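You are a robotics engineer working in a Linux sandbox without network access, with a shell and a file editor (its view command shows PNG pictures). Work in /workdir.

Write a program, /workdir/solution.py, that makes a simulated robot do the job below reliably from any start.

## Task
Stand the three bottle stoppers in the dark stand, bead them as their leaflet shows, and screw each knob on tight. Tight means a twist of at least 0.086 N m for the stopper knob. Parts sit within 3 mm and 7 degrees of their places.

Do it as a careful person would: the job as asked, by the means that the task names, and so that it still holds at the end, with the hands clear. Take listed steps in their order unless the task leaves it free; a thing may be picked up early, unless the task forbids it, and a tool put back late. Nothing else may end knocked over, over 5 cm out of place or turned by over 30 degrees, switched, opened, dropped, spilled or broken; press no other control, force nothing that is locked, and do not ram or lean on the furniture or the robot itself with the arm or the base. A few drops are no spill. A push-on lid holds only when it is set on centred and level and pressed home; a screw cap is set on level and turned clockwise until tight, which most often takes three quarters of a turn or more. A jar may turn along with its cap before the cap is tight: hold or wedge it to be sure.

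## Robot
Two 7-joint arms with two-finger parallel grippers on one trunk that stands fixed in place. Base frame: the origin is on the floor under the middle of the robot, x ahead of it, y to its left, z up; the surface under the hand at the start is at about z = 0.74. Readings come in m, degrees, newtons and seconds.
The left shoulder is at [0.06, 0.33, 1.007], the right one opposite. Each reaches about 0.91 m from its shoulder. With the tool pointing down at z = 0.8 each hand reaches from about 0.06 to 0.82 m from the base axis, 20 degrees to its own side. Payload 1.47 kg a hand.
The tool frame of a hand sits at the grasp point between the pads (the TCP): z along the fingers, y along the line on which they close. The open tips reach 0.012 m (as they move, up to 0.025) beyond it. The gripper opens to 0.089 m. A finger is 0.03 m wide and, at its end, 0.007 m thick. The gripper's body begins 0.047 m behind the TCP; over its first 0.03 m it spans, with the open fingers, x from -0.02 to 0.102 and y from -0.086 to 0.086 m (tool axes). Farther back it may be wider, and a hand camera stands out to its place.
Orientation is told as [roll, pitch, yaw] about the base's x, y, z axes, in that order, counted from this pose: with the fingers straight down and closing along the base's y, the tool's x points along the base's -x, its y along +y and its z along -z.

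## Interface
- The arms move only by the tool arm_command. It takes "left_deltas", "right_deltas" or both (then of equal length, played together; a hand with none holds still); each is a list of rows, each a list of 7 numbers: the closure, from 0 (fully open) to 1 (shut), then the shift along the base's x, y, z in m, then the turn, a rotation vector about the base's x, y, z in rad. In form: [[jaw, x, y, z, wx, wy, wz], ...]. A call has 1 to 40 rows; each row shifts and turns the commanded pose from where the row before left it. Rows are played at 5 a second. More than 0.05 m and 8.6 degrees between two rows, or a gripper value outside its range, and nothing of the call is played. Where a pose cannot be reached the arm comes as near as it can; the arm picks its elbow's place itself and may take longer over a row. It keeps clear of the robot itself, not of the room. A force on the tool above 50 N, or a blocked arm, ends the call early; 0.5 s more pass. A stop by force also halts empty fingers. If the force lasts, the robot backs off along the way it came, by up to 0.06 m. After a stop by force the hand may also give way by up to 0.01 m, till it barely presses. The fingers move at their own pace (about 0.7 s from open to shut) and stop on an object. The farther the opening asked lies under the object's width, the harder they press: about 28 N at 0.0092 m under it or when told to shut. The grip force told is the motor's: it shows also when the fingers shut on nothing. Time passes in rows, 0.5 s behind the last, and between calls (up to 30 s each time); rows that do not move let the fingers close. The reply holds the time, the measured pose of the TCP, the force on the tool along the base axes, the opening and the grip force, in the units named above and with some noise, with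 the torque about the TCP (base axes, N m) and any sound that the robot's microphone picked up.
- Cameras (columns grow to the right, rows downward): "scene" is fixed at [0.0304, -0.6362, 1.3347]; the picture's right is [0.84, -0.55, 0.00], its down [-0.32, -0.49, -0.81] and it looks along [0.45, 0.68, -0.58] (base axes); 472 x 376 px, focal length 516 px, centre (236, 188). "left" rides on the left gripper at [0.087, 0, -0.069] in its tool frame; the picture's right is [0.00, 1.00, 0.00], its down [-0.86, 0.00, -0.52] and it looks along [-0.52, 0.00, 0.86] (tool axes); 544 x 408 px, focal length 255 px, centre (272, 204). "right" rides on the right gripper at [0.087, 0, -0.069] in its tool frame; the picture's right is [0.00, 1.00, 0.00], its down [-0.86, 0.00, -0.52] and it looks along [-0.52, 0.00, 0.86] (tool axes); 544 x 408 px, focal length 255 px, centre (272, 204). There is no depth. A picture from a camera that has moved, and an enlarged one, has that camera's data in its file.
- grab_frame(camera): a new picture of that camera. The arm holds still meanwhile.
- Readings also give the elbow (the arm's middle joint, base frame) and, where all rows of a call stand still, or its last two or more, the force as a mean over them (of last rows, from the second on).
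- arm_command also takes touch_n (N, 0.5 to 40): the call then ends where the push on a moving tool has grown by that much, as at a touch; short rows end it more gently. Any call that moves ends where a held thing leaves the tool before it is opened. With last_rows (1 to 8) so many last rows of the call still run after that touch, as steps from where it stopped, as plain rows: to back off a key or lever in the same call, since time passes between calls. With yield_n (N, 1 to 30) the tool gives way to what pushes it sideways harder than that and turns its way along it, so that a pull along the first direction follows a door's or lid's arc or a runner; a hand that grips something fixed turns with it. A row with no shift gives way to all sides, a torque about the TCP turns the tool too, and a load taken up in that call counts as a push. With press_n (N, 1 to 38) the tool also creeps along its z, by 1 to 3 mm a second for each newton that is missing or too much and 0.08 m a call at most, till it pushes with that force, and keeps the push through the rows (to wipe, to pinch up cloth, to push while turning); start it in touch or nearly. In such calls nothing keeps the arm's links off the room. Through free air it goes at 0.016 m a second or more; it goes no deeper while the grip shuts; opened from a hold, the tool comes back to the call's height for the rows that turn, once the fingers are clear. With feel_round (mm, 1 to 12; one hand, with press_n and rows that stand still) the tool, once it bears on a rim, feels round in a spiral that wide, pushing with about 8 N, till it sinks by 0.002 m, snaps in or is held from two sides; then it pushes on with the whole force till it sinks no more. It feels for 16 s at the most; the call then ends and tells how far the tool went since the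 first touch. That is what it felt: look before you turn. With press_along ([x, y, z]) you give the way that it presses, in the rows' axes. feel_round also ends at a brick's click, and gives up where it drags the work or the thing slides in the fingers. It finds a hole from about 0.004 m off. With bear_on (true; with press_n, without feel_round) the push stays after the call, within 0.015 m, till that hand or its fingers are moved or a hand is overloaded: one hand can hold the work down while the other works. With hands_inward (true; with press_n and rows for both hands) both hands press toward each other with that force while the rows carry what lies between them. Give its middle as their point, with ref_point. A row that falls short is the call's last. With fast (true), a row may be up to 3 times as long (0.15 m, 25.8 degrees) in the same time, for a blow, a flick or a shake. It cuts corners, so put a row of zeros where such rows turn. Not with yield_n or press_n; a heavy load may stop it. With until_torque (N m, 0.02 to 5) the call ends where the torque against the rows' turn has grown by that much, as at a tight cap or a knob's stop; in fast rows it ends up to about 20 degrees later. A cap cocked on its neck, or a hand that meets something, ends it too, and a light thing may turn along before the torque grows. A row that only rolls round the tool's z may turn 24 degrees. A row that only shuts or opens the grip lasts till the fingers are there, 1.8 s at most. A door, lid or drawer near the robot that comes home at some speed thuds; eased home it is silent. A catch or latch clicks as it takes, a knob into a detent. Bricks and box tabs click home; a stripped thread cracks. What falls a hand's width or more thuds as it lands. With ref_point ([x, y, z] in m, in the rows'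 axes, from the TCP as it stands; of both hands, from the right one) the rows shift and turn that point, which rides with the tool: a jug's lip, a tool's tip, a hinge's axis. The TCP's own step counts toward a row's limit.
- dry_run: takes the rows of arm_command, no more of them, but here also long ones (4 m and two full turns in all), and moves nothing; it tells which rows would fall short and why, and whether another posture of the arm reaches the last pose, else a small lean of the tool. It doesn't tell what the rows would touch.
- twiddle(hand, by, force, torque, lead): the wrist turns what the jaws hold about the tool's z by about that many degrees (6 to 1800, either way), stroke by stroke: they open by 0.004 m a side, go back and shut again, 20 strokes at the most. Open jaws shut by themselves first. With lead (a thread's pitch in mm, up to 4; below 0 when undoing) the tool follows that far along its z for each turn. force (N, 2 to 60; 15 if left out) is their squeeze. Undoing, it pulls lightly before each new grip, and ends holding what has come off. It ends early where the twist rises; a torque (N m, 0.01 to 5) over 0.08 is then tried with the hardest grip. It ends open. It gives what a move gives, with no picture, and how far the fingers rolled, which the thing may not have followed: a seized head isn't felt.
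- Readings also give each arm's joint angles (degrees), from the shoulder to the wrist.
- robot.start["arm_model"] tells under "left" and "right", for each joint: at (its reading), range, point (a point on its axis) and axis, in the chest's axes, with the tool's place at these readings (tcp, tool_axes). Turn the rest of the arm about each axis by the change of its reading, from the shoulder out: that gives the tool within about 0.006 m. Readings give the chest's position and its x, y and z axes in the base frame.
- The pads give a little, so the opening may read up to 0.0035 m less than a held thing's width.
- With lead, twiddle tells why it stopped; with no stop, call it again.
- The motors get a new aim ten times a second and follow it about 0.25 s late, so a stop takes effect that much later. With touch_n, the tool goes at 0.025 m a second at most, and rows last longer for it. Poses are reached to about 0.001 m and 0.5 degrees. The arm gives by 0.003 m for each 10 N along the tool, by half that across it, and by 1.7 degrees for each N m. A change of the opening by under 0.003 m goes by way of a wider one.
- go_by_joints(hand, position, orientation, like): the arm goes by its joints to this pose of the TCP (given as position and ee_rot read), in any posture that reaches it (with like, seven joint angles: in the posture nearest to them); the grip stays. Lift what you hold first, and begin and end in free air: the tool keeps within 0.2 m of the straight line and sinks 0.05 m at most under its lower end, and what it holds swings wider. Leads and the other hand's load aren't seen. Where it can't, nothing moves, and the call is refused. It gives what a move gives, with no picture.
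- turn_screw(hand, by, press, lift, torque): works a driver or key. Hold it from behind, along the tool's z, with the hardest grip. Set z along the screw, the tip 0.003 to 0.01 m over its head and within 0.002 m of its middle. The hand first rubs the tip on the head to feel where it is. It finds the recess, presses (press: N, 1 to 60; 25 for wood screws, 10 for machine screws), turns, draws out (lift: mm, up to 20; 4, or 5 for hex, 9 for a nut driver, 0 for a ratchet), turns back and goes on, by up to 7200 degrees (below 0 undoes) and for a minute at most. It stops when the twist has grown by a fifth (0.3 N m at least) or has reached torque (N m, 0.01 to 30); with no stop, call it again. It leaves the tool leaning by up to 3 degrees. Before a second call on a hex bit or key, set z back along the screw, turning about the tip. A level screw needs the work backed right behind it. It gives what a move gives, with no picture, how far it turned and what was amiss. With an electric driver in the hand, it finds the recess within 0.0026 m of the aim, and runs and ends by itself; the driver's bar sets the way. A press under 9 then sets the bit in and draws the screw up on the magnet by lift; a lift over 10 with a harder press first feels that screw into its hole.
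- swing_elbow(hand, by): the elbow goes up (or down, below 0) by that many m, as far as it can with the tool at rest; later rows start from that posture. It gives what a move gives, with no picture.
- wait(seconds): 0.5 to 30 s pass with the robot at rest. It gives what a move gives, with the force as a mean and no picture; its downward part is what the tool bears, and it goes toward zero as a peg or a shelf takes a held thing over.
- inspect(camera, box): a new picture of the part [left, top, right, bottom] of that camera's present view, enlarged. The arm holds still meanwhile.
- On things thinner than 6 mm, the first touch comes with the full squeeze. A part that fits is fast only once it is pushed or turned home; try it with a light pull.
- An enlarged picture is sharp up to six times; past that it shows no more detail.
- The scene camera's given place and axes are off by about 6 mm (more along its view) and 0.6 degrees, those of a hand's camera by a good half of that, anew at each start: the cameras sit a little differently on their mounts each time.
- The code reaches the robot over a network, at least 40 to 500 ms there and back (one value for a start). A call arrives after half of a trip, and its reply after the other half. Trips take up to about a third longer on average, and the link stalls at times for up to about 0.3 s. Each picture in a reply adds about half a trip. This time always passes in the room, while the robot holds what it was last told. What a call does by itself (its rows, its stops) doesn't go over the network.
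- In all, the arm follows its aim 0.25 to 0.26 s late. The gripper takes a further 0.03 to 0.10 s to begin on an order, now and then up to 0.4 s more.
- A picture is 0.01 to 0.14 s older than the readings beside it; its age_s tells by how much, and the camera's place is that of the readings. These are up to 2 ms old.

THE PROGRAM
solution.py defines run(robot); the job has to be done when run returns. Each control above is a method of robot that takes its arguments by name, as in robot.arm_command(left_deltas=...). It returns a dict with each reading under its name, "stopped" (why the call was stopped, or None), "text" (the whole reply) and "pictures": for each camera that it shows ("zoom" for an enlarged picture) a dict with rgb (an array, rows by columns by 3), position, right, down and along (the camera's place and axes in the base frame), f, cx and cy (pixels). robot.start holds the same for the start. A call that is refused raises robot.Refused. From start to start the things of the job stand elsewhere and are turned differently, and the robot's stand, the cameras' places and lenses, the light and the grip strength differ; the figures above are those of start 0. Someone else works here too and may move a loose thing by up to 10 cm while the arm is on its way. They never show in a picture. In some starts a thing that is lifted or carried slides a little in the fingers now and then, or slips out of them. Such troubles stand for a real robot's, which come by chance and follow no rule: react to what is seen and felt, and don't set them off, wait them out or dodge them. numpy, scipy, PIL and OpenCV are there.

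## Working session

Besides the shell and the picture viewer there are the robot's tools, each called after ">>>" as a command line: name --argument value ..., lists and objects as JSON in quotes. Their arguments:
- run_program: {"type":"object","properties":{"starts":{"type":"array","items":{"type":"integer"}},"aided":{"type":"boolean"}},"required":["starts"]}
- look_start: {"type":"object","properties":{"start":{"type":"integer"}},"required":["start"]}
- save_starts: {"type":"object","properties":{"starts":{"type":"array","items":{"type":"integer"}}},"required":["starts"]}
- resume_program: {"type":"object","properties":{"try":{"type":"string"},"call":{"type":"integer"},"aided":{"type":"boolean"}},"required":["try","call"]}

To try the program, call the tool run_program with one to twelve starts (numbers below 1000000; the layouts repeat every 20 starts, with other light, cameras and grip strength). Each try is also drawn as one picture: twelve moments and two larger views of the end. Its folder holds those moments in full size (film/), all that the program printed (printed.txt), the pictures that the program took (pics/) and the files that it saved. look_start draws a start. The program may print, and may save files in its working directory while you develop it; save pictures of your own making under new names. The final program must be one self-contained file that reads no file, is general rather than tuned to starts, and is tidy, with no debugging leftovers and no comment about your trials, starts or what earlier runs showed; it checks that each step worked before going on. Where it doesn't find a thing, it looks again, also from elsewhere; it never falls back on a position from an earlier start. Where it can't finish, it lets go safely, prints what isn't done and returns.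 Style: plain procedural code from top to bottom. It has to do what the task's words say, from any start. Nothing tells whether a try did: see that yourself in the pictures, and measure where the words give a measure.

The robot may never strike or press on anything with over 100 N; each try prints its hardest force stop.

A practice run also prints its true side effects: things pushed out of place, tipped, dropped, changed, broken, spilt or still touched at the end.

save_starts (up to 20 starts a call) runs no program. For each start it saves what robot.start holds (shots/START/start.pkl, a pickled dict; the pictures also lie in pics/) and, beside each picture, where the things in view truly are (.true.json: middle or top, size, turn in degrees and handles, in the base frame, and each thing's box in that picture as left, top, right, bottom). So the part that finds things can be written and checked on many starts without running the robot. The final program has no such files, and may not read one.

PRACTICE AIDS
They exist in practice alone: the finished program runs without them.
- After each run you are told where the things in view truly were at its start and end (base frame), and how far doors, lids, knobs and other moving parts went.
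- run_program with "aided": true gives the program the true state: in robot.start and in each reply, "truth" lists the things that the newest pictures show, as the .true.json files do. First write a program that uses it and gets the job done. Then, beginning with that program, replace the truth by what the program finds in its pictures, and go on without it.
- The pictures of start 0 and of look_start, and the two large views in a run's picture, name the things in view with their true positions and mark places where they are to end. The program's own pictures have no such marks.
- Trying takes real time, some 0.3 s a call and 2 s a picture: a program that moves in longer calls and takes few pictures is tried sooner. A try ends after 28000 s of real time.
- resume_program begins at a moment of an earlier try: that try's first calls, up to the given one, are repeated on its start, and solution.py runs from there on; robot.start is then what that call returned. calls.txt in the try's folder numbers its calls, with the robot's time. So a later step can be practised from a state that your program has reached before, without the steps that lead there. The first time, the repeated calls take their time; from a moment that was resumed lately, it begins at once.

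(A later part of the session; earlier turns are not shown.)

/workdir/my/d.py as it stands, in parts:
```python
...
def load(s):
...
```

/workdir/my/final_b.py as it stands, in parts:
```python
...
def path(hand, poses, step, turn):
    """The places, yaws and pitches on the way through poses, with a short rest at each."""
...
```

```bash
cd /workdir; grep -n "no clear pose\|not where it should be\|slipped out\|^def " solution.py
```

```text
64:def turned(profile, creases=(), mouths=()):
74:def bead(diameter, height, face):
106:def body(thing):
111:def extent(shape, rise):
117:def lean(kind, axis):
123:def stack_top(stopper):
127:def plumb(thing, height):
132:def upper_end(stopper):
145:def unit(v):
149:def heading(angle):
155:def bearing(v):
159:def wrap(angle):
163:def at_height(places, height):
167:def combinations(*choices):
172:def columns(names, rows):
177:def axes(yaw, pitch=0.0):
183:def apply(frames, vectors):
187:def note(reply):
192:def tool(hand):
198:def opening(hand):
202:def tool_at(hand, joints):
212:def carrier(thing):
217:def wrist_middle(hand, place):
222:def wrist_yaw(hand, place, yaw):
228:def stretch(hand, places, frames):
235:def strain(hand, places, yaws, pitches):
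243:def command(hand, place, frame):
251:def between(start, end, step, turn):
258:def path(hand, poses, step, turn):
267:def rows_to(hand, poses, step, turn):
278:def play(hand, rows, **options):
292:            raise Trouble("it slipped out of the fingers")
298:def go(hand, *poses):
305:def go_by_joints(hand, place, frame, like):
312:def shift(hand, by, step=0.02, **options):
318:def settle(hand, target, point, **options):
327:def press_down(hand, force):
333:def set_fingers(hand, width):
342:def snap(hand, box):
350:def snap_at(hand, places, radius):
363:def measure_offset(hand, pictures):
370:def eye(picture):
376:def project(picture, points):
382:def sample(image, pixels):
387:def tones(picture):
394:def measure_cast(hand, pictures):
404:def likeness(tone, name):
413:def edges(picture):
427:def outline(shape, centre, axis, at):
460:def moved(points, centre, shifts, turns):
464:def scores(shape, pictures, centre, axis, shifts, turns, fine):
493:def by_score(things):
497:def best_on_grid(shape, pictures, centre, axis, slack, frame, fine):
505:def fit(shape, pictures, centre, ways, slack, tilt=0.0, frame=np.eye(3)):
530:def cell(place):
536:def map_places(height):
541:def corners(block, margin=0.0):
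548:def from_above(pictures, height, names, blocks=()):
565:def top_view(pictures, height, names, blocks):
571:def around(image, inner, outer):
581:def moved_map(image, by):
585:def circle_of(image, radius):
595:def peaks(response, least, height, **values):
602:def find_block(pictures, block):
618:def seat(block, number):
623:def patches(mask, width, least):
630:def rectangle(mask, top):
637:def post(centre, radius, top):
641:def put_on(heights, *blocks):
653:def covered(*blocks):
658:def map_mat(pictures):
666:def map_ground(view):
690:def likeliest(things, gap):
699:def find_parts(pictures, floor, likely, blocks):
717:def find_grey_patches(pictures, blocks):
733:def posts(thing):
742:def map_room(without=None):
750:def room_at(points, radius=0.0):
756:def hand_balls(narrow, wide):
775:def present_balls(hand):
785:def clearance(balls, places, frames):
792:def crowding(clear, enough):
797:def route(hand, place, yaw, pitch, approach=np.zeros(3)):
820:def go_to_best(hand, cost, places, yaws, pitches, approach=np.zeros(3)):
840:    raise Trouble("no clear pose is in reach")
843:def rest_place(hand):
847:def take_rest_posture(hand):
862:def park(hand):
873:def make_way(hand):
881:def look(hand, place, radius, slant, yaw=None):
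899:def overviews():
918:def survey(pictures):
938:def calibrate(hand, pictures):
971:def directions(count, kind):
977:def rest_pose(kind, pictures, near):
986:def examine(hand, part):
1012:def locate(kind, shape, picture, centre, axis, slack):
1016:        raise Trouble(f"the {kind} is not where it should be")
1020:def find_stopper(hand, stopper):
1027:def nearer_hand(thing):
1031:def examine_fallen(stopper, near):
1049:def seek_stopper(stopper):
1069:def pad_below(frames, points):
1075:def righting(part, pitches, points, in_hand):
1088:def grips(hand, part, stopper):
1115:def best_hand(part, stopper):
1126:def hover(hand, ways, height):
1135:def check_place(hand, thing):
1143:def grip(hand, thing, width, point, spot, lift):
1164:def let_go(hand, lift):
1170:def set_down(hand, pitch):
1204:def fetch(kind, stopper):
1232:def stopper_grips(hand, stopper):
1258:def can_stand(held):
1263:def draw_stopper(stopper):
1286:def refit_held_stopper(hand, picture):
1302:def over_hole(hand, home):
1318:def sink_stopper(hand, block):
1336:def stand_stopper(stopper):
1346:def refit_held_part(hand, picture):
1356:def over_rod(hand, stopper, wish=None):
1371:def release_height(kind, stopper):
1376:def find_tip(hand, stopper, depth):
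1401:def on_rod(hand, stopper, kind):
1414:def thread_bead(stopper, kind):
1429:def head_holds(hand, stopper):
1448:def serving_cost(hand, kind, stopper):
1457:def hold_head(hand, stopper):
1479:def stroke(hand, stopper):
1484:def roll(hand, to_yaw, step, **options):
1492:def start_thread(hand, stopper):
1507:def find_knob(hand, stopper):
1518:def turn_knob(hand, stopper, place, slowly):
1539:def tighten(hand, stopper):
1557:def screw_knob(stopper):
1575:def prepare():
1588:def withdraw():
1600:def put_down():
1608:def attempt(name, step, *arguments):
1623:def finish():
1633:def begin(robot):
1651:def run(robot):
```

```bash
cd /workdir; cat > my/sheet.py <<'E'
import sys,glob,os
from PIL import Image,ImageDraw
run,lo,hi=sys.argv[1],int(sys.argv[2]),int(sys.argv[3])
fs=[f for f in sorted(glob.glob(f'runs/{run}/pics/*.png')) if lo<=int(os.path.basename(f).split('_')[0])<=hi]
W,H,C=225,169,8
im=Image.new('RGB',(W*C,H*((len(fs)+C-1)//C)))
for i,f in enumerate(fs):
    t=Image.open(f).convert('RGB').resize((W,H)); ImageDraw.Draw(t).text((3,3),os.path.basename(f)[:-4],fill='yellow'); im.paste(t,(i%C*W,i//C*H))
im.save(sys.argv[4]); print(len(fs))
E
python my/sheet.py 046_start228 420 580 my/s228.png; wc -l runs/046_start22*/calls.txt; ls runs/046_start225/pics | tail -1; ls runs/046_start226/pics | tail -1
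```

```text
25
  1056 runs/046_start220/calls.txt
   989 runs/046_start221/calls.txt
   968 runs/046_start222/calls.txt
  1130 runs/046_start223/calls.txt
   992 runs/046_start224/calls.txt
  1133 runs/046_start225/calls.txt
  1036 runs/046_start226/calls.txt
   962 runs/046_start227/calls.txt
   750 runs/046_start228/calls.txt
  1067 runs/046_start229/calls.txt
 10083 total
998_zoom.png
994_zoom.png
```

```bash
cd /workdir; sed -n 730,935p solution.py; sed -n 1008,1018p solution.py; sed -n 1066,1230p solution.py; sed -n 1575,1667p solution.py
```

```text
                           80, 100, 128, 140, 170, 210, 260, 321]) / 1000


def posts(thing):
    """Upright cylinders that enclose a loose part, or a stopper with all that is on it."""
    if thing.kind == "stopper":
        return [post(thing.centre, 0.014, stack_top(thing)), post(thing.centre, 0.009, ROD_TIP + 0.01 * thing.capped)]
    shape = SHAPE[thing.kind]
    radius = shape.radius if lean(thing.kind, thing.axis) < 7 else np.hypot(*shape.profile.T).max()
    return [post(thing.centre, radius, thing.centre[2] + extent(shape, thing.axis[2]))]


def map_room(without=None):
    """For each level, map how far every cell is from the nearest thing that rises to that level."""
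    blocks = [block for thing in W.things if thing is not without for block in posts(thing)]
    heights = put_on(W.ground.copy(), W.stand, W.holder, *blocks)
    W.room = np.array([np.float16(cv2.distanceTransform(np.uint8(heights < level), cv2.DIST_L2, 5).clip(0, 200))
                       for level in LEVELS])


def room_at(points, radius=0.0):
    """How far balls of this radius about the points could move sideways before they meet something."""
    level = np.maximum(np.searchsorted(LEVELS, points[..., 2] - radius, "right") - 1, 0)
    return np.float32(W.room[(level, *cell(points))]) / 1000 - radius


def hand_balls(narrow, wide):
    """Balls (x, y, z, radius) in the tool frame that stand for a hand whose fingers move between two openings."""
    inner, outer = narrow / 2, wide / 2
    groups = [(np.linspace(-PAD, PAD, 7), np.linspace(inner, outer + 0.007, 4), [TIP_REACH], [0]),
              ([-PAD, PAD], [inner, outer + 0.007], [0.017, 0.009, 0, -0.008, -0.015], [0]),
              ([-0.009, 0, 0.009], [outer + 0.013], [0.017, 0.005, -0.01], [0]),
              ([-0.012, 0, 0.012], [outer + 0.011], [-0.025], [0.006]),
              ([-0.012, 0, 0.012], [outer + 0.03], [-0.037], [0.006]),
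              ([-0.012, 0, 0.012], [outer + 0.048], [-0.049], [0.006]),
              ([-0.008, 0.008], [0.008, 0.026, 0.045], [-0.06, -0.08], [0.014]),
              ([-0.012, 0.012], [0.012, 0.035], [-0.105, -0.13], [0.027]),
              ([-0.043], [0.009], [-0.09, -0.112], [0.014]),
              ([0.045, 0.067, 0.09], [0.008], [-0.088], [0.023]),
              ([0.055], [0], [-0.115], [0.014]),
              ([0], [0], [-0.17, -0.21, -0.25, -0.29], [0.056])]
    half = np.concatenate([combinations(*group).T for group in groups])
    return np.concatenate([half, half * [1, -1, 1, 1]])


def present_balls(hand):
    """The balls of a hand as it is now, with what it holds."""
    held = W.arm[hand].held
    balls = hand_balls(opening(hand), opening(hand))
    if held is None:
        return balls
    profile = body(held.thing).profile
    return np.r_[balls, np.c_[held.centre + np.outer(profile[:, 1], held.axis), 0.6 * profile[:, 0]]]


def clearance(balls, places, frames):
    """For each pose of a hand, the least room that any of its balls has."""
    batches = [slice(first, first + 500) for first in range(0, len(places), 500)]
    middles = (places[batch, None] + balls[:, :3] @ frames[batch].transpose(0, 2, 1) for batch in batches)
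    return np.concatenate([room_at(points, balls[:, 3]).min(1) for points in middles])


def crowding(clear, enough):
    """A cost for clearances: one for each millimetre that is missing, and infinite where there is none."""
    return np.where(clear > 0.0005, 1000 * np.maximum(enough - clear, 0), np.inf)


def route(hand, place, yaw, pitch, approach=np.zeros(3)):
    """A clear way up, across and down to where a last straight approach to a pose begins; None if there is none."""
    arm = W.arm[hand]
    yaw = wrist_yaw(hand, place, yaw)
    ends = [(arm.place, arm.yaw, arm.pitch), (place - approach, yaw, pitch)]
    balls, ways = present_balls(hand), []
    for rise, *backs in itertools.product((0, 0.04, 0.08), (0, 0.04, 0.12), (0, 0.04, 0.12)):
        tops = [(np.r_[at[:2] - back * unit((at - W.shoulder[hand])[:2]), max(at[2], CRUISE + rise)], *angles)
                for (at, *angles), back in zip(ends, backs)]
        poses = [top for top, end in zip(tops, ends) if np.linalg.norm(top[0] - end[0]) > 0.005] + ends[1:]
        places, yaws, pitches = path(hand, poses, 0.008, 4)
        frames = axes(yaws, pitches)
        clear = clearance(balls, places, frames)
        rising = np.linalg.norm((places - arm.place)[:, :2], axis=1) < 0.003
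        if (rising | ((clear > 0) & (stretch(hand, places, frames) < 0.637))).all():
            ways.append(((np.maximum(0.015 - clear, 0) ** 2).sum() + 0.001 * (rise + sum(backs)), poses))
    for _, poses in sorted(ways, key=lambda way: way[0])[:2]:
        rows = rows_to(hand, [*poses, (place, yaw, pitch)], 0.15, 25)
        if "fall short" not in W.robot.dry_run(**{hand + "_deltas": rows})["text"]:
            return poses
    return None


def go_to_best(hand, cost, places, yaws, pitches, approach=np.zeros(3)):
    """Go to where the approach to the cheapest reachable one of these poses begins, and return its number.

    Each failed try of the present step adds more chance to the choice, so that the next one differs.
    """
    yaws, pitches = np.broadcast_arrays(yaws, pitches)
    approach = np.broadcast_to(approach, places.shape)
    cost = cost + strain(hand, places, yaws, pitches) + 0.006 * np.abs(wrist_yaw(hand, places, yaws) - W.arm[hand].yaw)
    for angles in (2 * yaws, 9 * pitches):
        cost += 1.5 * W.failures * np.cos(np.radians(angles + W.random.uniform(0, 360)))
    for _ in range(12):
        best = np.argmin(cost)
        if not np.isfinite(cost[best]):
            break
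        poses = route(hand, places[best], yaws[best], pitches[best], approach[best])
        if poses:
            W.arm[hand].parked = False
            go(hand, *poses)
            return best
        cost[(np.abs(wrap(yaws - yaws[best])) < 12) & (pitches == pitches[best])] = np.inf
    raise Trouble("no clear pose is in reach")


def rest_place(hand):
    return np.array([0.33, SIDE[hand] * 0.42, 1.1])


def take_rest_posture(hand):
    """Put an arm that is high in free air into its rest posture. A flipped wrist is first turned over in stages."""
    arm, place, joints = W.arm[hand], rest_place(hand), np.array([SIDE[hand] * 20, -35, 0, 125, 0, 90, 0])
    now = W.now[hand + "_joint angles"]
    raised = [now[0], 0, now[2], 90, np.clip(wrap(now[4] + 180 * (now[5] < 0)), -150, 150), abs(now[5]), 0]
    for stage in [*np.linspace(now, raised, 6 + W.failures)[1:], *np.linspace(raised, joints, 5)[1:]]:
        with suppress(W.robot.Refused):
            go_by_joints(hand, place, axes(180), joints)
            arm.yaw, arm.parked = wrist_yaw(hand, place, arm.yaw), True
            return
        with suppress(W.robot.Refused):
            go_by_joints(hand, *tool_at(hand, stage), stage)
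    raise Trouble("the arm finds no way into its rest posture")


def park(hand):
    """Take a hand out of the way."""
    arm, place = W.arm[hand], rest_place(hand)
    if not arm.parked:
        straight_up = [(np.r_[arm.place[:2], 1.0], arm.yaw, arm.pitch), (place, wrist_yaw(hand, place, 180), 0)]
        stopped = play(hand, rows_to(hand, route(hand, place, 180, 0) or straight_up, 0.04, 8))
        if arm.place[2] < 0.98:
            raise Trouble(stopped)
        take_rest_posture(hand)


def make_way(hand):
    """Park the other hand, and this one too if its arm has wound itself far from the rest posture."""
    park(OTHER[hand])
    joints = W.now[hand + "_joint angles"]
    if max(abs(joints[0]), abs(joints[2])) > 60 or joints[5] < 15:
        park(hand)


def look(hand, place, radius, slant, yaw=None):
    """Take a picture of a place with the camera slanting by this angle, from near the given or the present yaw."""
    wish = W.arm[hand].yaw if yaw is None else wrist_yaw(hand, place, yaw)
    yaws, off_fingers, heights = combinations(wish + np.arange(0, 360, 15), (0, 15, 30), (CRUISE, CRUISE + 0.05))
    pitches = off_fingers - slant
    frames = axes(yaws, pitches)
    above = heights + (frames @ CAMERA_AT)[:, 2] - place[2]
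    lenses = place + above[:, None] * (UP - heading(yaws) * np.tan(np.radians(slant)))
    places = lenses - frames @ CAMERA_AT
    sight = room_at(place + (lenses - place)[:, None] * np.linspace(0.1, 0.8, 30)[:, None]).min(1)
    cost = crowding(clearance(present_balls(hand), places, frames), 0.02) + 1000 * np.maximum(0.016 - sight, 0)
    cost += 0.05 * np.abs(wrist_yaw(hand, places, yaws) - wish) + 0.2 * np.abs(pitches) + 60 * (heights - CRUISE)
    go_to_best(hand, cost, places, yaws, pitches)
    return snap_at(hand, place, radius)


# ---------------------------------------------------------------- knowing where things are

def overviews():
    """Pictures from high above that cover the work place. Both hands begin and end parked."""
    pictures = []
    for hand, rows in (("right", (-0.24, -0.07)), ("left", (0.28, 0.1))):
        arm = W.arm[hand]
        arm.jaw = arm.jaw if arm.held else 0
        for x, y in ((0.31, rows[0]), (0.58, rows[0]), (0.58, rows[1]), (0.31, rows[1])):
            lens = np.array([x, y, 1.14]) + W.failures * W.random.uniform(-1, 1, 3) * [0.01, 0.01, 0]
            place = lens - axes(180, 17) @ CAMERA_AT
            go(hand, (place, wrist_yaw(hand, place, 180), 17))
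            pictures.append(snap(hand, np.tile(W.view[hand].size, 2) * [0.193, 0, 0.807, 0.613]))
            if arm.held:
                load = combinations((-0.017, 0.017), (-0.024, 0.024), (0, present_balls(hand)[:, 2].max() + 0.005)).T
                pictures[-1].hidden = [place + load @ arm.axes.T]
        go(hand, (rest_place(hand), wrist_yaw(hand, rest_place(hand), 180), 0))
        take_rest_posture(hand)
    return pictures


def survey(pictures):
    """Find the stand, the stoppers, the loose parts and what stands about them."""
    map_mat(pictures)
    find_block(pictures, W.stand)
    find_block(pictures, W.holder)
    stoppers = [stopper for stopper in W.stoppers if carrier(stopper) is None]
    for stopper in stoppers:
        stopper.centre, stopper.axis = seat(W.stand if stopper.placed else W.holder, stopper.number), UP

    rods = [block for stopper in stoppers for block in posts(stopper)]
    blocks = [W.stand, W.holder, *rods]
    map_ground(top_view(pictures, TABLE + 0.011, ["white"], blocks))
    likely = np.exp(-(W.off_mat / 0.12) ** 2) * ~ndimage.binary_dilation(W.leaflet, iterations=4)
    W.things = stoppers + find_parts(pictures, np.minimum(W.ground, BOARD_TOP), likely, blocks)
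    if W.failures:
        holes = [post(seat(block, number), 0.013, 1) for block in (W.stand, W.holder) for number in range(3)]
        W.things += find_parts(pictures, STAND.top, 0.7 * (covered(W.stand, W.holder) & ~covered(*holes)), rods)
    map_room()
    map_room(part)
    return True


def locate(kind, shape, picture, centre, axis, slack):
    """Where a thing is in one picture, near where it should be."""
    seen = fit(shape, [picture], centre, [axis], slack)
    if seen.score < SURE[kind] / 2:
        raise Trouble(f"the {kind} is not where it should be")
    return seen.centre

PITCHES = np.arange(-30, 61, 10)


def pad_below(frames, points):
    """How far the lowest corner of the fingers is below these points of the tool."""
    x_rise, z_rise = frames[..., 2, 0], frames[..., 2, 2]
    return np.abs(x_rise) * PAD + x_rise * points[..., 0] - z_rise * (TIP_REACH - points[..., 2])


def righting(part, pitches, points, in_hand):
    """For grips on a part: the pitch at which to set it down again, as upright as can be, and a cost for that."""
    later = np.arange(-35, 66, 5)
    frames = axes(0, later)
    then = apply(frames, in_hand[:, None])
    left = lean(part.kind, then)
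    drop = np.maximum(pad_below(frames, points[:, None]) + 0.001 - extent(SHAPE[part.kind], -then[..., 2]), 0)
    halfway = (lean(part.kind, part.axis) > 120) & (left < 115)
    cost = np.select([left < 12, halfway], [10 + 0.3 * left, 22], 35 + 0.1 * np.abs(later - pitches[:, None]))
    cost += np.where(drop < 0.007, 1000 * drop, np.inf)
    return later[cost.argmin(1)], cost.min(1)


def grips(hand, part, stopper):
    """The ways in which a hand might grip a part that is meant for this stopper, as arrays, with their costs."""
    shape, upright = SHAPE[part.kind], lean(part.kind, part.axis) < 7
    pitch, aside, deep = combinations(PITCHES[:7] if upright else PITCHES, np.array([0, 4, -4, 8, -8, 11, -11]) / 1000,
                                      (0.0015, 0.003, 0.005, 0.007))
    point = np.c_[aside, 0 * aside, TIP_REACH - deep]
    serving = {either: serving_cost(either, part.kind, stopper) for either in HANDS}

    # A direct grip takes the part to the stopper; any other one first sets it down in a better pose.
    fit_to_serve = upright and serving[hand] < serving[OTHER[hand]] + 6
    direct = fit_to_serve & ((part.kind != "knob") | ((pitch == 0) & (aside == 0)))
    map_room(part)
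    found = []
    for yaw, gap in itertools.product(bearing(part.axis) + np.arange(0, 360, 10 if upright else 30), (0.005, 0.0025)):
        frames = axes(yaw, pitch)
        across = heading(yaw + 90) @ part.axis
        width = extent(shape, across) + extent(shape, -across)
        place = part.centre - apply(frames, point)
        later, after = righting(part, pitch, point, part.axis @ frames)
        cost = np.where(direct, serving[hand], after + min(serving.values()))
        cost += crowding(clearance(hand_balls(width, width + 2 * gap), place, frames), 0.007) + 0.02 / gap
        cost += 0.012 / deep + 250 * np.abs(aside) + 0.15 * np.abs(pitch) * upright
        cost += 12 * abs(across) * (1 - abs(across))
        found.append((*np.broadcast_arrays(cost, yaw, pitch, later, width, gap, direct), place, point))
    return columns("cost yaw pitch later width gap direct place point", found)


def best_hand(part, stopper):
    """The hand that can best grip a part that is meant for this stopper."""
    costs = {}
    for hand in HANDS:
        ways = grips(hand, part, stopper)
        costs[hand] = min((ways.cost + strain(hand, ways.place, ways.yaw, ways.pitch)).min(), 100)
        costs[hand] += 10 * np.linalg.norm(part.centre - W.shoulder[hand])
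        costs[hand] += 2 * W.arm[hand].parked + W.failures * W.random.uniform()
    return min(HANDS, key=costs.get)


def hover(hand, ways, height):
    """Go this far above the best of these grips with the fingers opened for it, and return its number."""
    openings = ways.width + 2 * ways.gap
    set_fingers(hand, openings[ways.cost.argmin()])
    best = go_to_best(hand, ways.cost, ways.place, ways.yaw, ways.pitch, -height * UP)
    set_fingers(hand, openings[best])
    return best


def check_place(hand, thing):
    """Look once more at a thing that the hand is about to grip."""
    shape = SHAPE[thing.kind]
    middle = thing.centre + shape.profile[[0, -1], 1].mean() * thing.axis
    picture = snap_at(hand, [thing.centre, middle], 0.025)
    thing.centre = locate(thing.kind, shape, picture, thing.centre, thing.axis, [0.004, 0.004, 0])


def grip(hand, thing, width, point, spot, lift):
    """From this far above: grip this spot of a thing with a point of the tool, and lift it."""
    arm, target = W.arm[hand], thing.centre + spot
    settle(hand, target + lift * UP, point)
    shift(hand, -(lift - 0.003) * UP, 0.005, touch_n=4) or settle(hand, target, point, touch_n=4)
    place, frame = tool(hand)
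    wide = opening(hand)
    if np.linalg.norm(place + frame @ point - target) < 0.0025:
        set_fingers(hand, 0)
        if abs(opening(hand) - width) < 0.0022:
            place, frame = tool(hand)
            arm.held = Record(thing=thing, width=width, point=point, pitch=arm.pitch,
                              centre=(thing.centre - place) @ frame * [1, 0, 1], axis=thing.axis @ frame)
            W.things.remove(thing)
        else:
            set_fingers(hand, wide)
    shift(hand, lift * UP, 0.01)
    if arm.held is None:
        raise Trouble("the fingers did not get hold of it")


def let_go(hand, lift):
    """Open the fingers a little and draw them up."""
    set_fingers(hand, W.arm[hand].held.width + 0.01)
    shift(hand, lift * UP, 0.01)


def set_down(hand, pitch):
    """Set the held thing on a free spot of the mat, with the hand at this pitch, so that it is easy to grip next."""
    held = W.arm[hand].held
    thing, shape, then = held.thing, body(held.thing), axes(0, pitch) @ held.axis
    map_room()
    height = max(extent(shape, -then[2]), pad_below(axes(0, pitch), held.centre) + 0.0012)
    spots = map_places(TABLE + height)[::15, ::15].reshape(-1, 3)
    on_mat = (spots - W.mat.centre) @ heading(W.mat.yaw + np.array([0, 90])).T
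    inside = (np.abs(on_mat) < np.array([W.mat.length, W.mat.width]) / 2 - 0.03).all(1)
    spots = spots[inside & (room_at(at_height(spots, TABLE + 0.002)) > 0.024)]
    index, yaws = combinations(range(len(spots)), range(0, 360, 15))
    spots, frames = spots[index.astype(int)], axes(yaws, pitch)
    places, ways = spots - frames @ held.centre, frames @ held.axis

    balls = hand_balls(held.width, held.width + 0.01)
    spines = at_height(spots[:, None] + shape.profile[:, 1:] * ways[:, None], TABLE + 0.002)
    cost = crowding(clearance(balls, places, frames), 0.02) + 20 * np.linalg.norm(spots - W.stand.centre, axis=1)
    cost += crowding((room_at(spines) - shape.profile[:, 0]).min(1), 0.01)
    lying = lean(thing.kind, then) > 20
    next_yaws, next_pitch = (bearing(ways), 60) if lying else (yaws, 0)
    next_frames = axes(next_yaws, next_pitch)
    next_spots = spots + 0.031 * ways if thing.kind == "stopper" else at_height(spots, TABLE + 0.01)
    next_places = next_spots - next_frames @ [-0.008 * lying, 0, TIP_REACH - 0.003]
    next_cost = crowding(clearance(balls, next_places, next_frames), 0.015)
    cost += np.minimum(next_cost + strain(hand, next_places, next_yaws, next_pitch), 30)

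    best = go_to_best(hand, cost, places, yaws, pitch, -0.03 * UP)
    settle(hand, spots[best] + 0.03 * UP, held.centre)
    shift(hand, -0.022 * UP, 0.005, touch_n=3) or shift(hand, -0.009 * UP, 0.001, touch_n=2)
    thing.centre, thing.axis = spots[best], ways[best] if thing.kind == "stopper" else UP
    W.things.append(thing)
    let_go(hand, 0.035)


def fetch(kind, stopper):
    """Get an upright part of this kind into a hand that can put it on the stopper, and return that hand."""
    parts = [part for part in W.things if part.kind in (GREY if kind in GREY else (kind,))]
    for part in sorted(parts, key=lambda part: -part.score - 0.15 * (part.kind == kind)):
        for _ in range(5):
            hand = best_hand(part, stopper)
            make_way(hand)
            there = examine(hand, part)
            if not there and not W.failures:
                raise Trouble("it is not where it was seen")
            if not there or part.kind != kind:
                break
            if best_hand(part, stopper) != hand:
                hand = OTHER[hand]
                make_way(hand)
                examine(hand, part)
            ways = grips(hand, part, stopper)
            best = hover(hand, ways, 0.032)
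            check_place(hand, part)
            grip(hand, part, ways.width[best], ways.point[best], 0, 0.032)
            if ways.direct[best]:
                return hand
            set_down(hand, ways.later[best])
    raise Trouble("none was found")


# ---------------------------------------------------------------- the steps of the job
def prepare():
    """Find everything and calibrate both hand cameras."""
    for hand in reversed(HANDS):
        take_rest_posture(hand)
    pictures = overviews()
    for hand in HANDS:
        measure_cast(hand, [picture for picture in pictures if picture.hand == hand])
    survey(pictures)
    for hand in HANDS:
        calibrate(hand, pictures)
    survey(pictures)


def withdraw():
    """Park both hands, last one that holds a stopper's head. They keep what they carry and let go of all else."""
    for hand in sorted(HANDS, key=lambda hand: -W.arm[hand].pitch):
        arm = W.arm[hand]
        if arm.pitch < -50 and not arm.held:
            set_fingers(hand, 0.04)
            shift(hand, 0.004 * UP - 0.045 * arm.axes[:, 2], 0.01)
        elif arm.jaw == 1 and not arm.held:
            set_fingers(hand, opening(hand) + 0.01)
        park(hand)


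def put_down():
    """Put on the mat what the hands carry, but for a stopper that can be stood in a hole."""
    for hand, arm in W.arm.items():
        if arm.held and not can_stand(arm.held):
            set_down(hand, arm.held.pitch)
            park(hand)


def attempt(name, step, *arguments):
    """Do a step; after a failure, look at everything anew and try again. Returns whether it is done."""
    for W.failures in range(5):
        try:
            if W.failures:
                withdraw()
                survey(overviews())
                put_down()
            step(*arguments)
            return True
        except (Trouble, W.robot.Refused) as trouble:
            print(f"{name}: {trouble}")
    return False


def finish():
    """Empty both hands safely and take them out of the way."""
    withdraw()
    put_down()
    for hand, arm in W.arm.items():
        if arm.held:
            sink_stopper(hand, W.holder)
            park(hand)


def begin(robot):
    """Set up what is known before the first look."""
    start = robot.start
    W.robot, W.now, W.random = robot, dict(start), np.random.default_rng(0)
    W.shoulder, W.arm, W.view, W.offset, W.mount, W.cast = {}, {}, {}, {}, {}, {}
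    for hand in HANDS:
        shot = start["pictures"][hand]
        W.view[hand] = Record(size=np.array(shot["rgb"].shape[1::-1]), f=shot["f"])
        W.offset[hand], W.mount[hand], W.cast[hand] = np.zeros(3), np.zeros(6), np.zeros(2)
        W.shoulder[hand] = np.add(start["arm_model"][hand]["point"][0], start["chest position"])
        W.arm[hand] = Record(jaw=0, yaw=wrist_middle(hand, tool(hand)[0]), held=None, parked=False)
        command(hand, *tool(hand))
    W.room = np.full((len(LEVELS), *MAP_SIZE), 200, np.float16)
    W.stand, W.holder = Record(**vars(STAND), yaw=90), Record(**vars(HOLDER), yaw=90)
    W.stoppers = [Record(kind="stopper", number=number, axis=UP, beads=[], placed=False, capped=False)
                  for number in range(len(PATTERNS))]


def run(robot):
    begin(robot)
    steps = [("finding the things", prepare)]
    for stopper in W.stoppers:
        steps.append((f"standing stopper {stopper.number + 1}", stand_stopper, stopper))
    for layer in itertools.zip_longest(*PATTERNS):
        for stopper, kind in zip(W.stoppers, layer):
            if kind:
                steps.append((f"{kind} bead on stopper {stopper.number + 1}", thread_bead, stopper, kind))
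    for stopper in W.stoppers:
        steps.append((f"knob on stopper {stopper.number + 1}", screw_knob, stopper))

    for done, step in enumerate(steps):
        if not attempt(*step):
            print("Not done:", ", ".join(name for name, *_ in steps[done:]))
            attempt("letting go", finish)
            return
```

```bash
cd /workdir; python my/sheet.py 046_start228 520 690 my/s228.png
```

```text
33
```

View /workdir/my/s228.png

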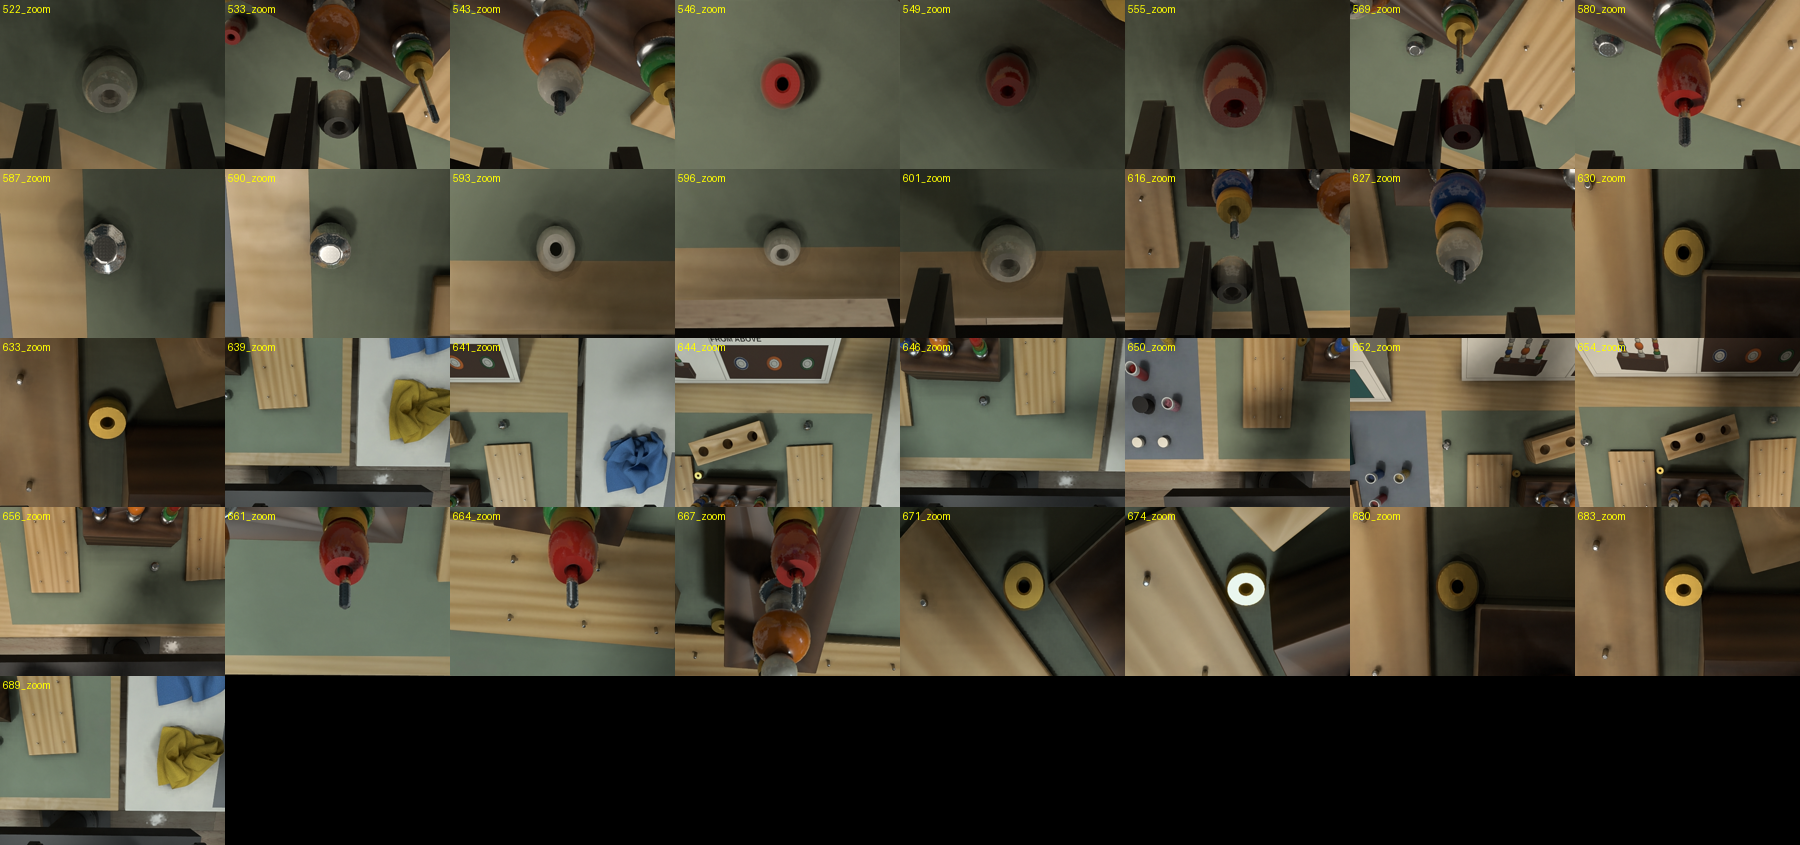

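```bash
cd /workdir; python my/sheet.py 046_start228 0 520 my/s228.png; python - <<'E'
from PIL import Image
im=Image.open('/workdir/my/s228.png'); print(im.size)
h=im.size[1]
im.crop((0,0,1800,169*2)).save('/workdir/my/s228a.png')
im.crop((0,169*5,1800,h)).save('/workdir/my/s228b.png')
E
```

```text
84
(1800, 1859)
```

View /workdir/my/s228a.png

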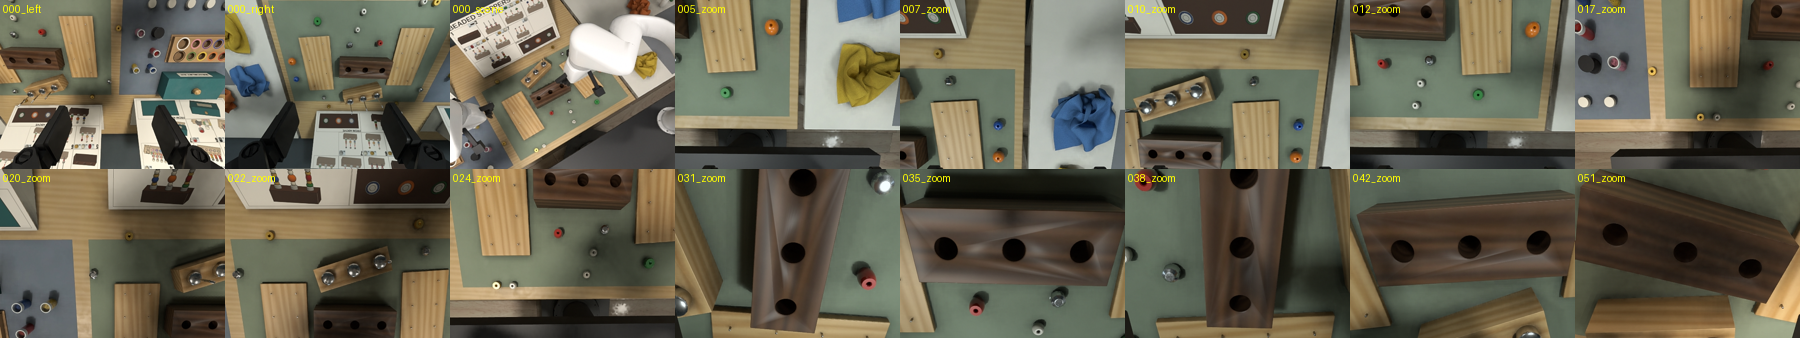

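View /workdir/my/s228b.png

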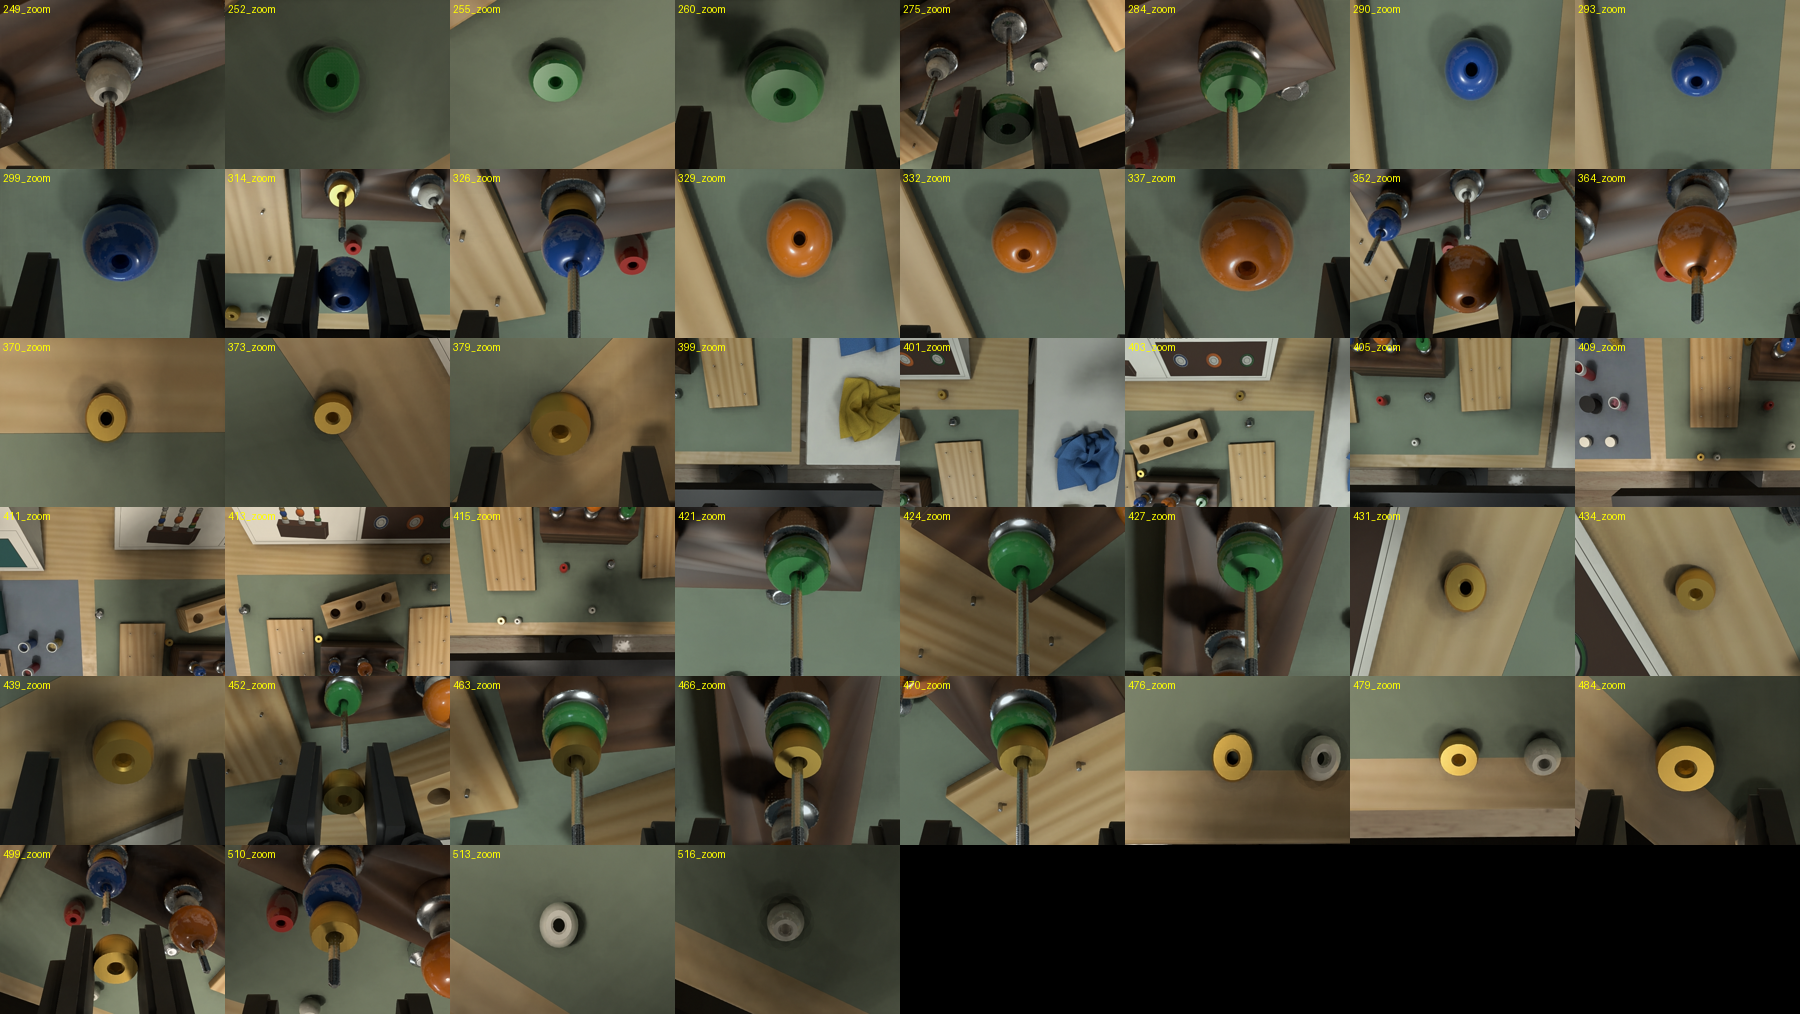

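```bash
cd /workdir; cat > my/retry.py <<'E'
import glob,os,json
from PIL import Image,ImageDraw
rows=[]
for run in ('046_start225','046_start226'):
    fs=sorted(glob.glob(f'runs/{run}/pics/*_zoom.png'),key=lambda f:int(os.path.basename(f).split('_')[0]))
    def z(f):
        d=json.load(open(f[:-4]+'.json'))
        for k in ('position','pos'):
            if k in d: return d[k][2]
        raise SystemExit(d)
    hi=[z(f)>1.11 for f in fs]
    for i in range(12,len(fs)-8):
        if all(hi[i:i+8]) and not hi[i-1]:
            rows.append((run,fs[i-3:i]+fs[i+8:i+16])); print(run,os.path.basename(fs[i]))
W,H=300,225
im=Image.new('RGB',(W*6,H*2*len(rows)))
for r,(run,fs) in enumerate(rows):
    for i,f in enumerate(fs):
        t=Image.open(f).convert('RGB').resize((W,H)); ImageDraw.Draw(t).text((3,3),run[-3:]+' '+os.path.basename(f)[:-4],fill='yellow'); im.paste(t,(i%6*W,(2*r+i//6)*H))
im.save('my/retry.png')
E
python my/retry.py; python -m pyflakes solution.py; grep -n "open(\|pickle\|truth\|imwrite\|\.save(" solution.py; diff solution.py runs/046_start229/solution.py && echo identical to the tried file
```

```text
046_start225 376_zoom.png
046_start225 984_zoom.png
046_start226 382_zoom.png
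identical to the tried file
python3.13: No module named pyflakes
```

View /workdir/my/retry.png

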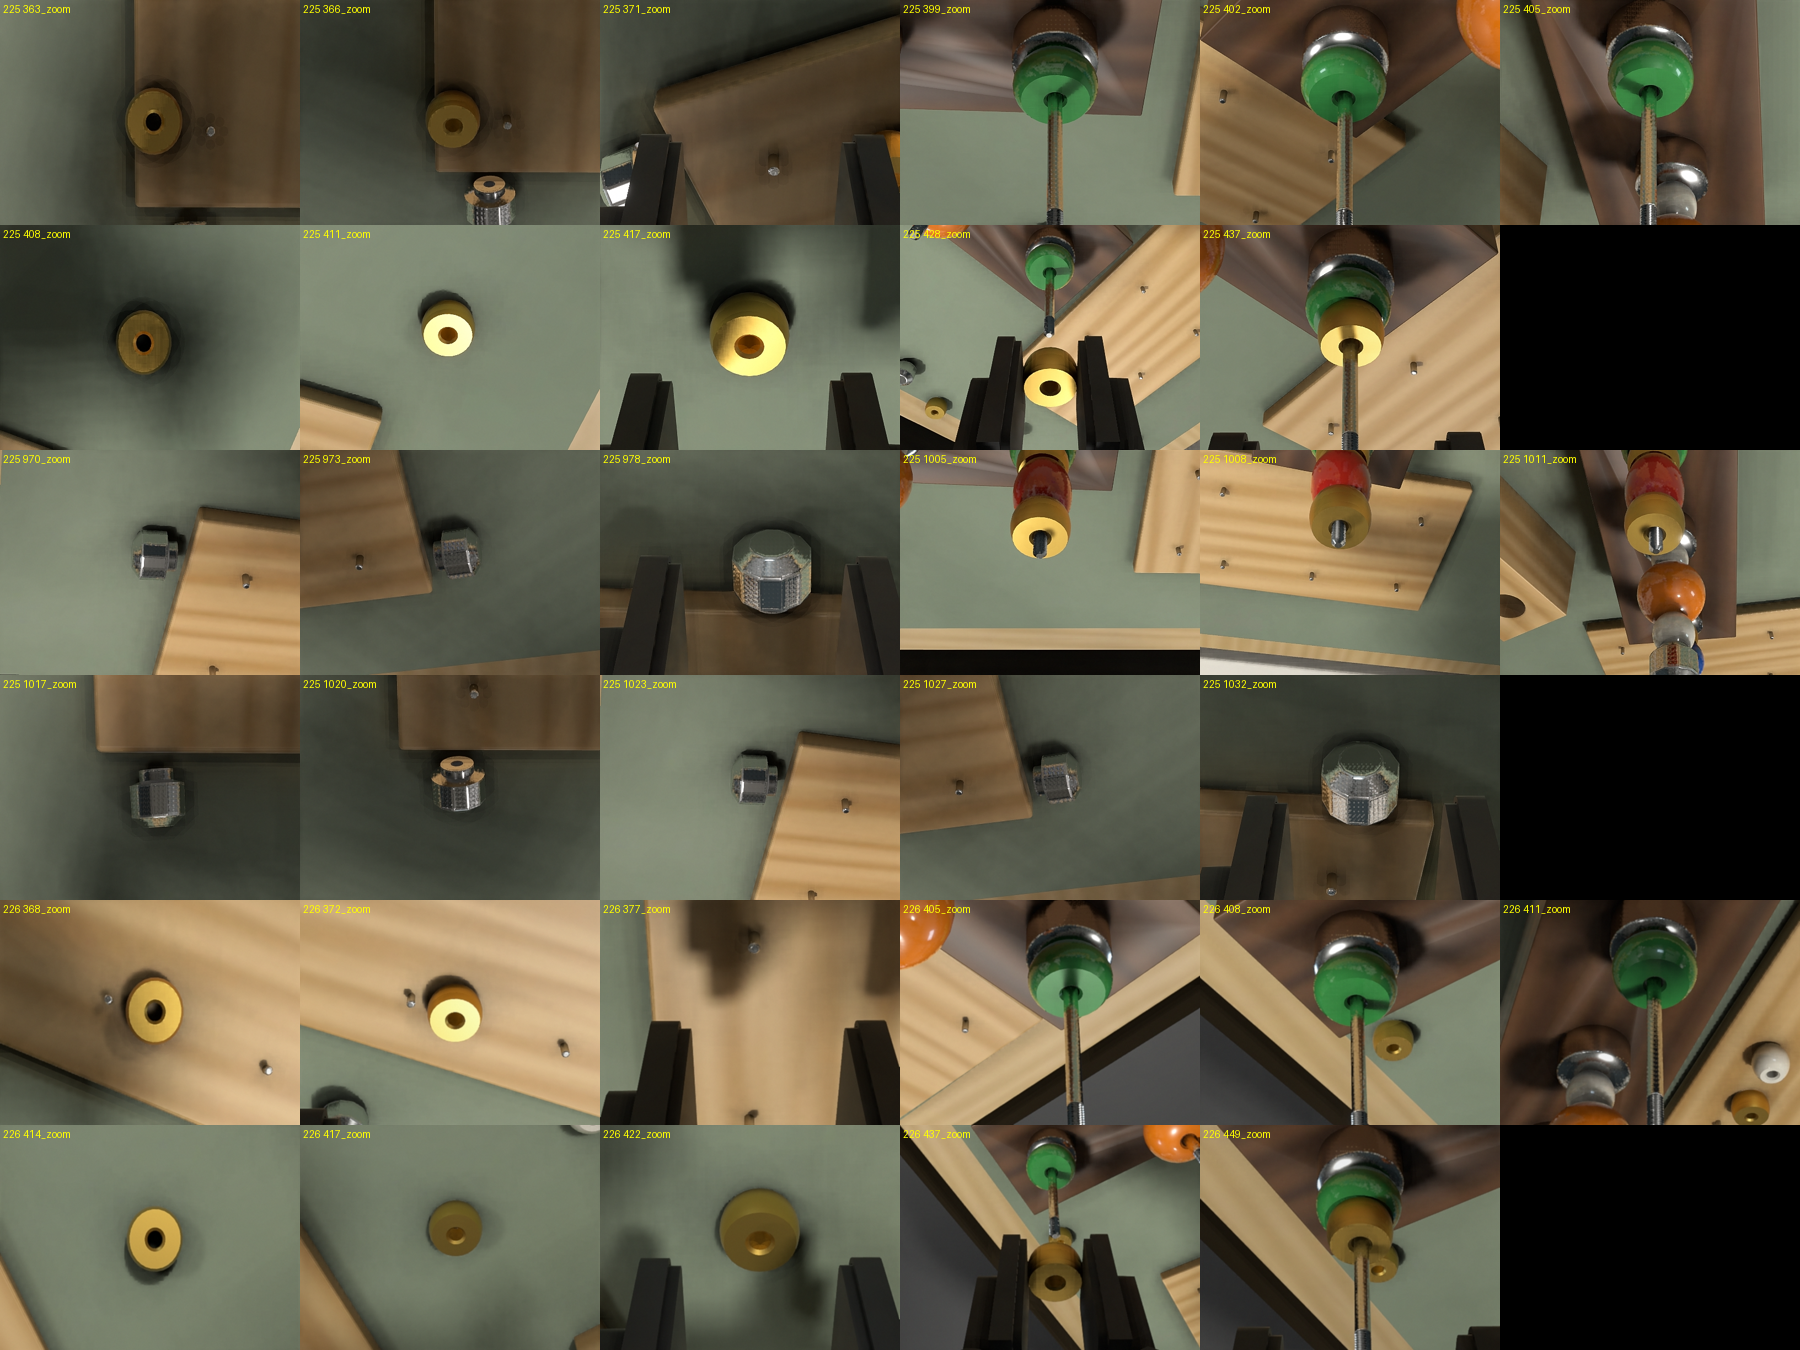

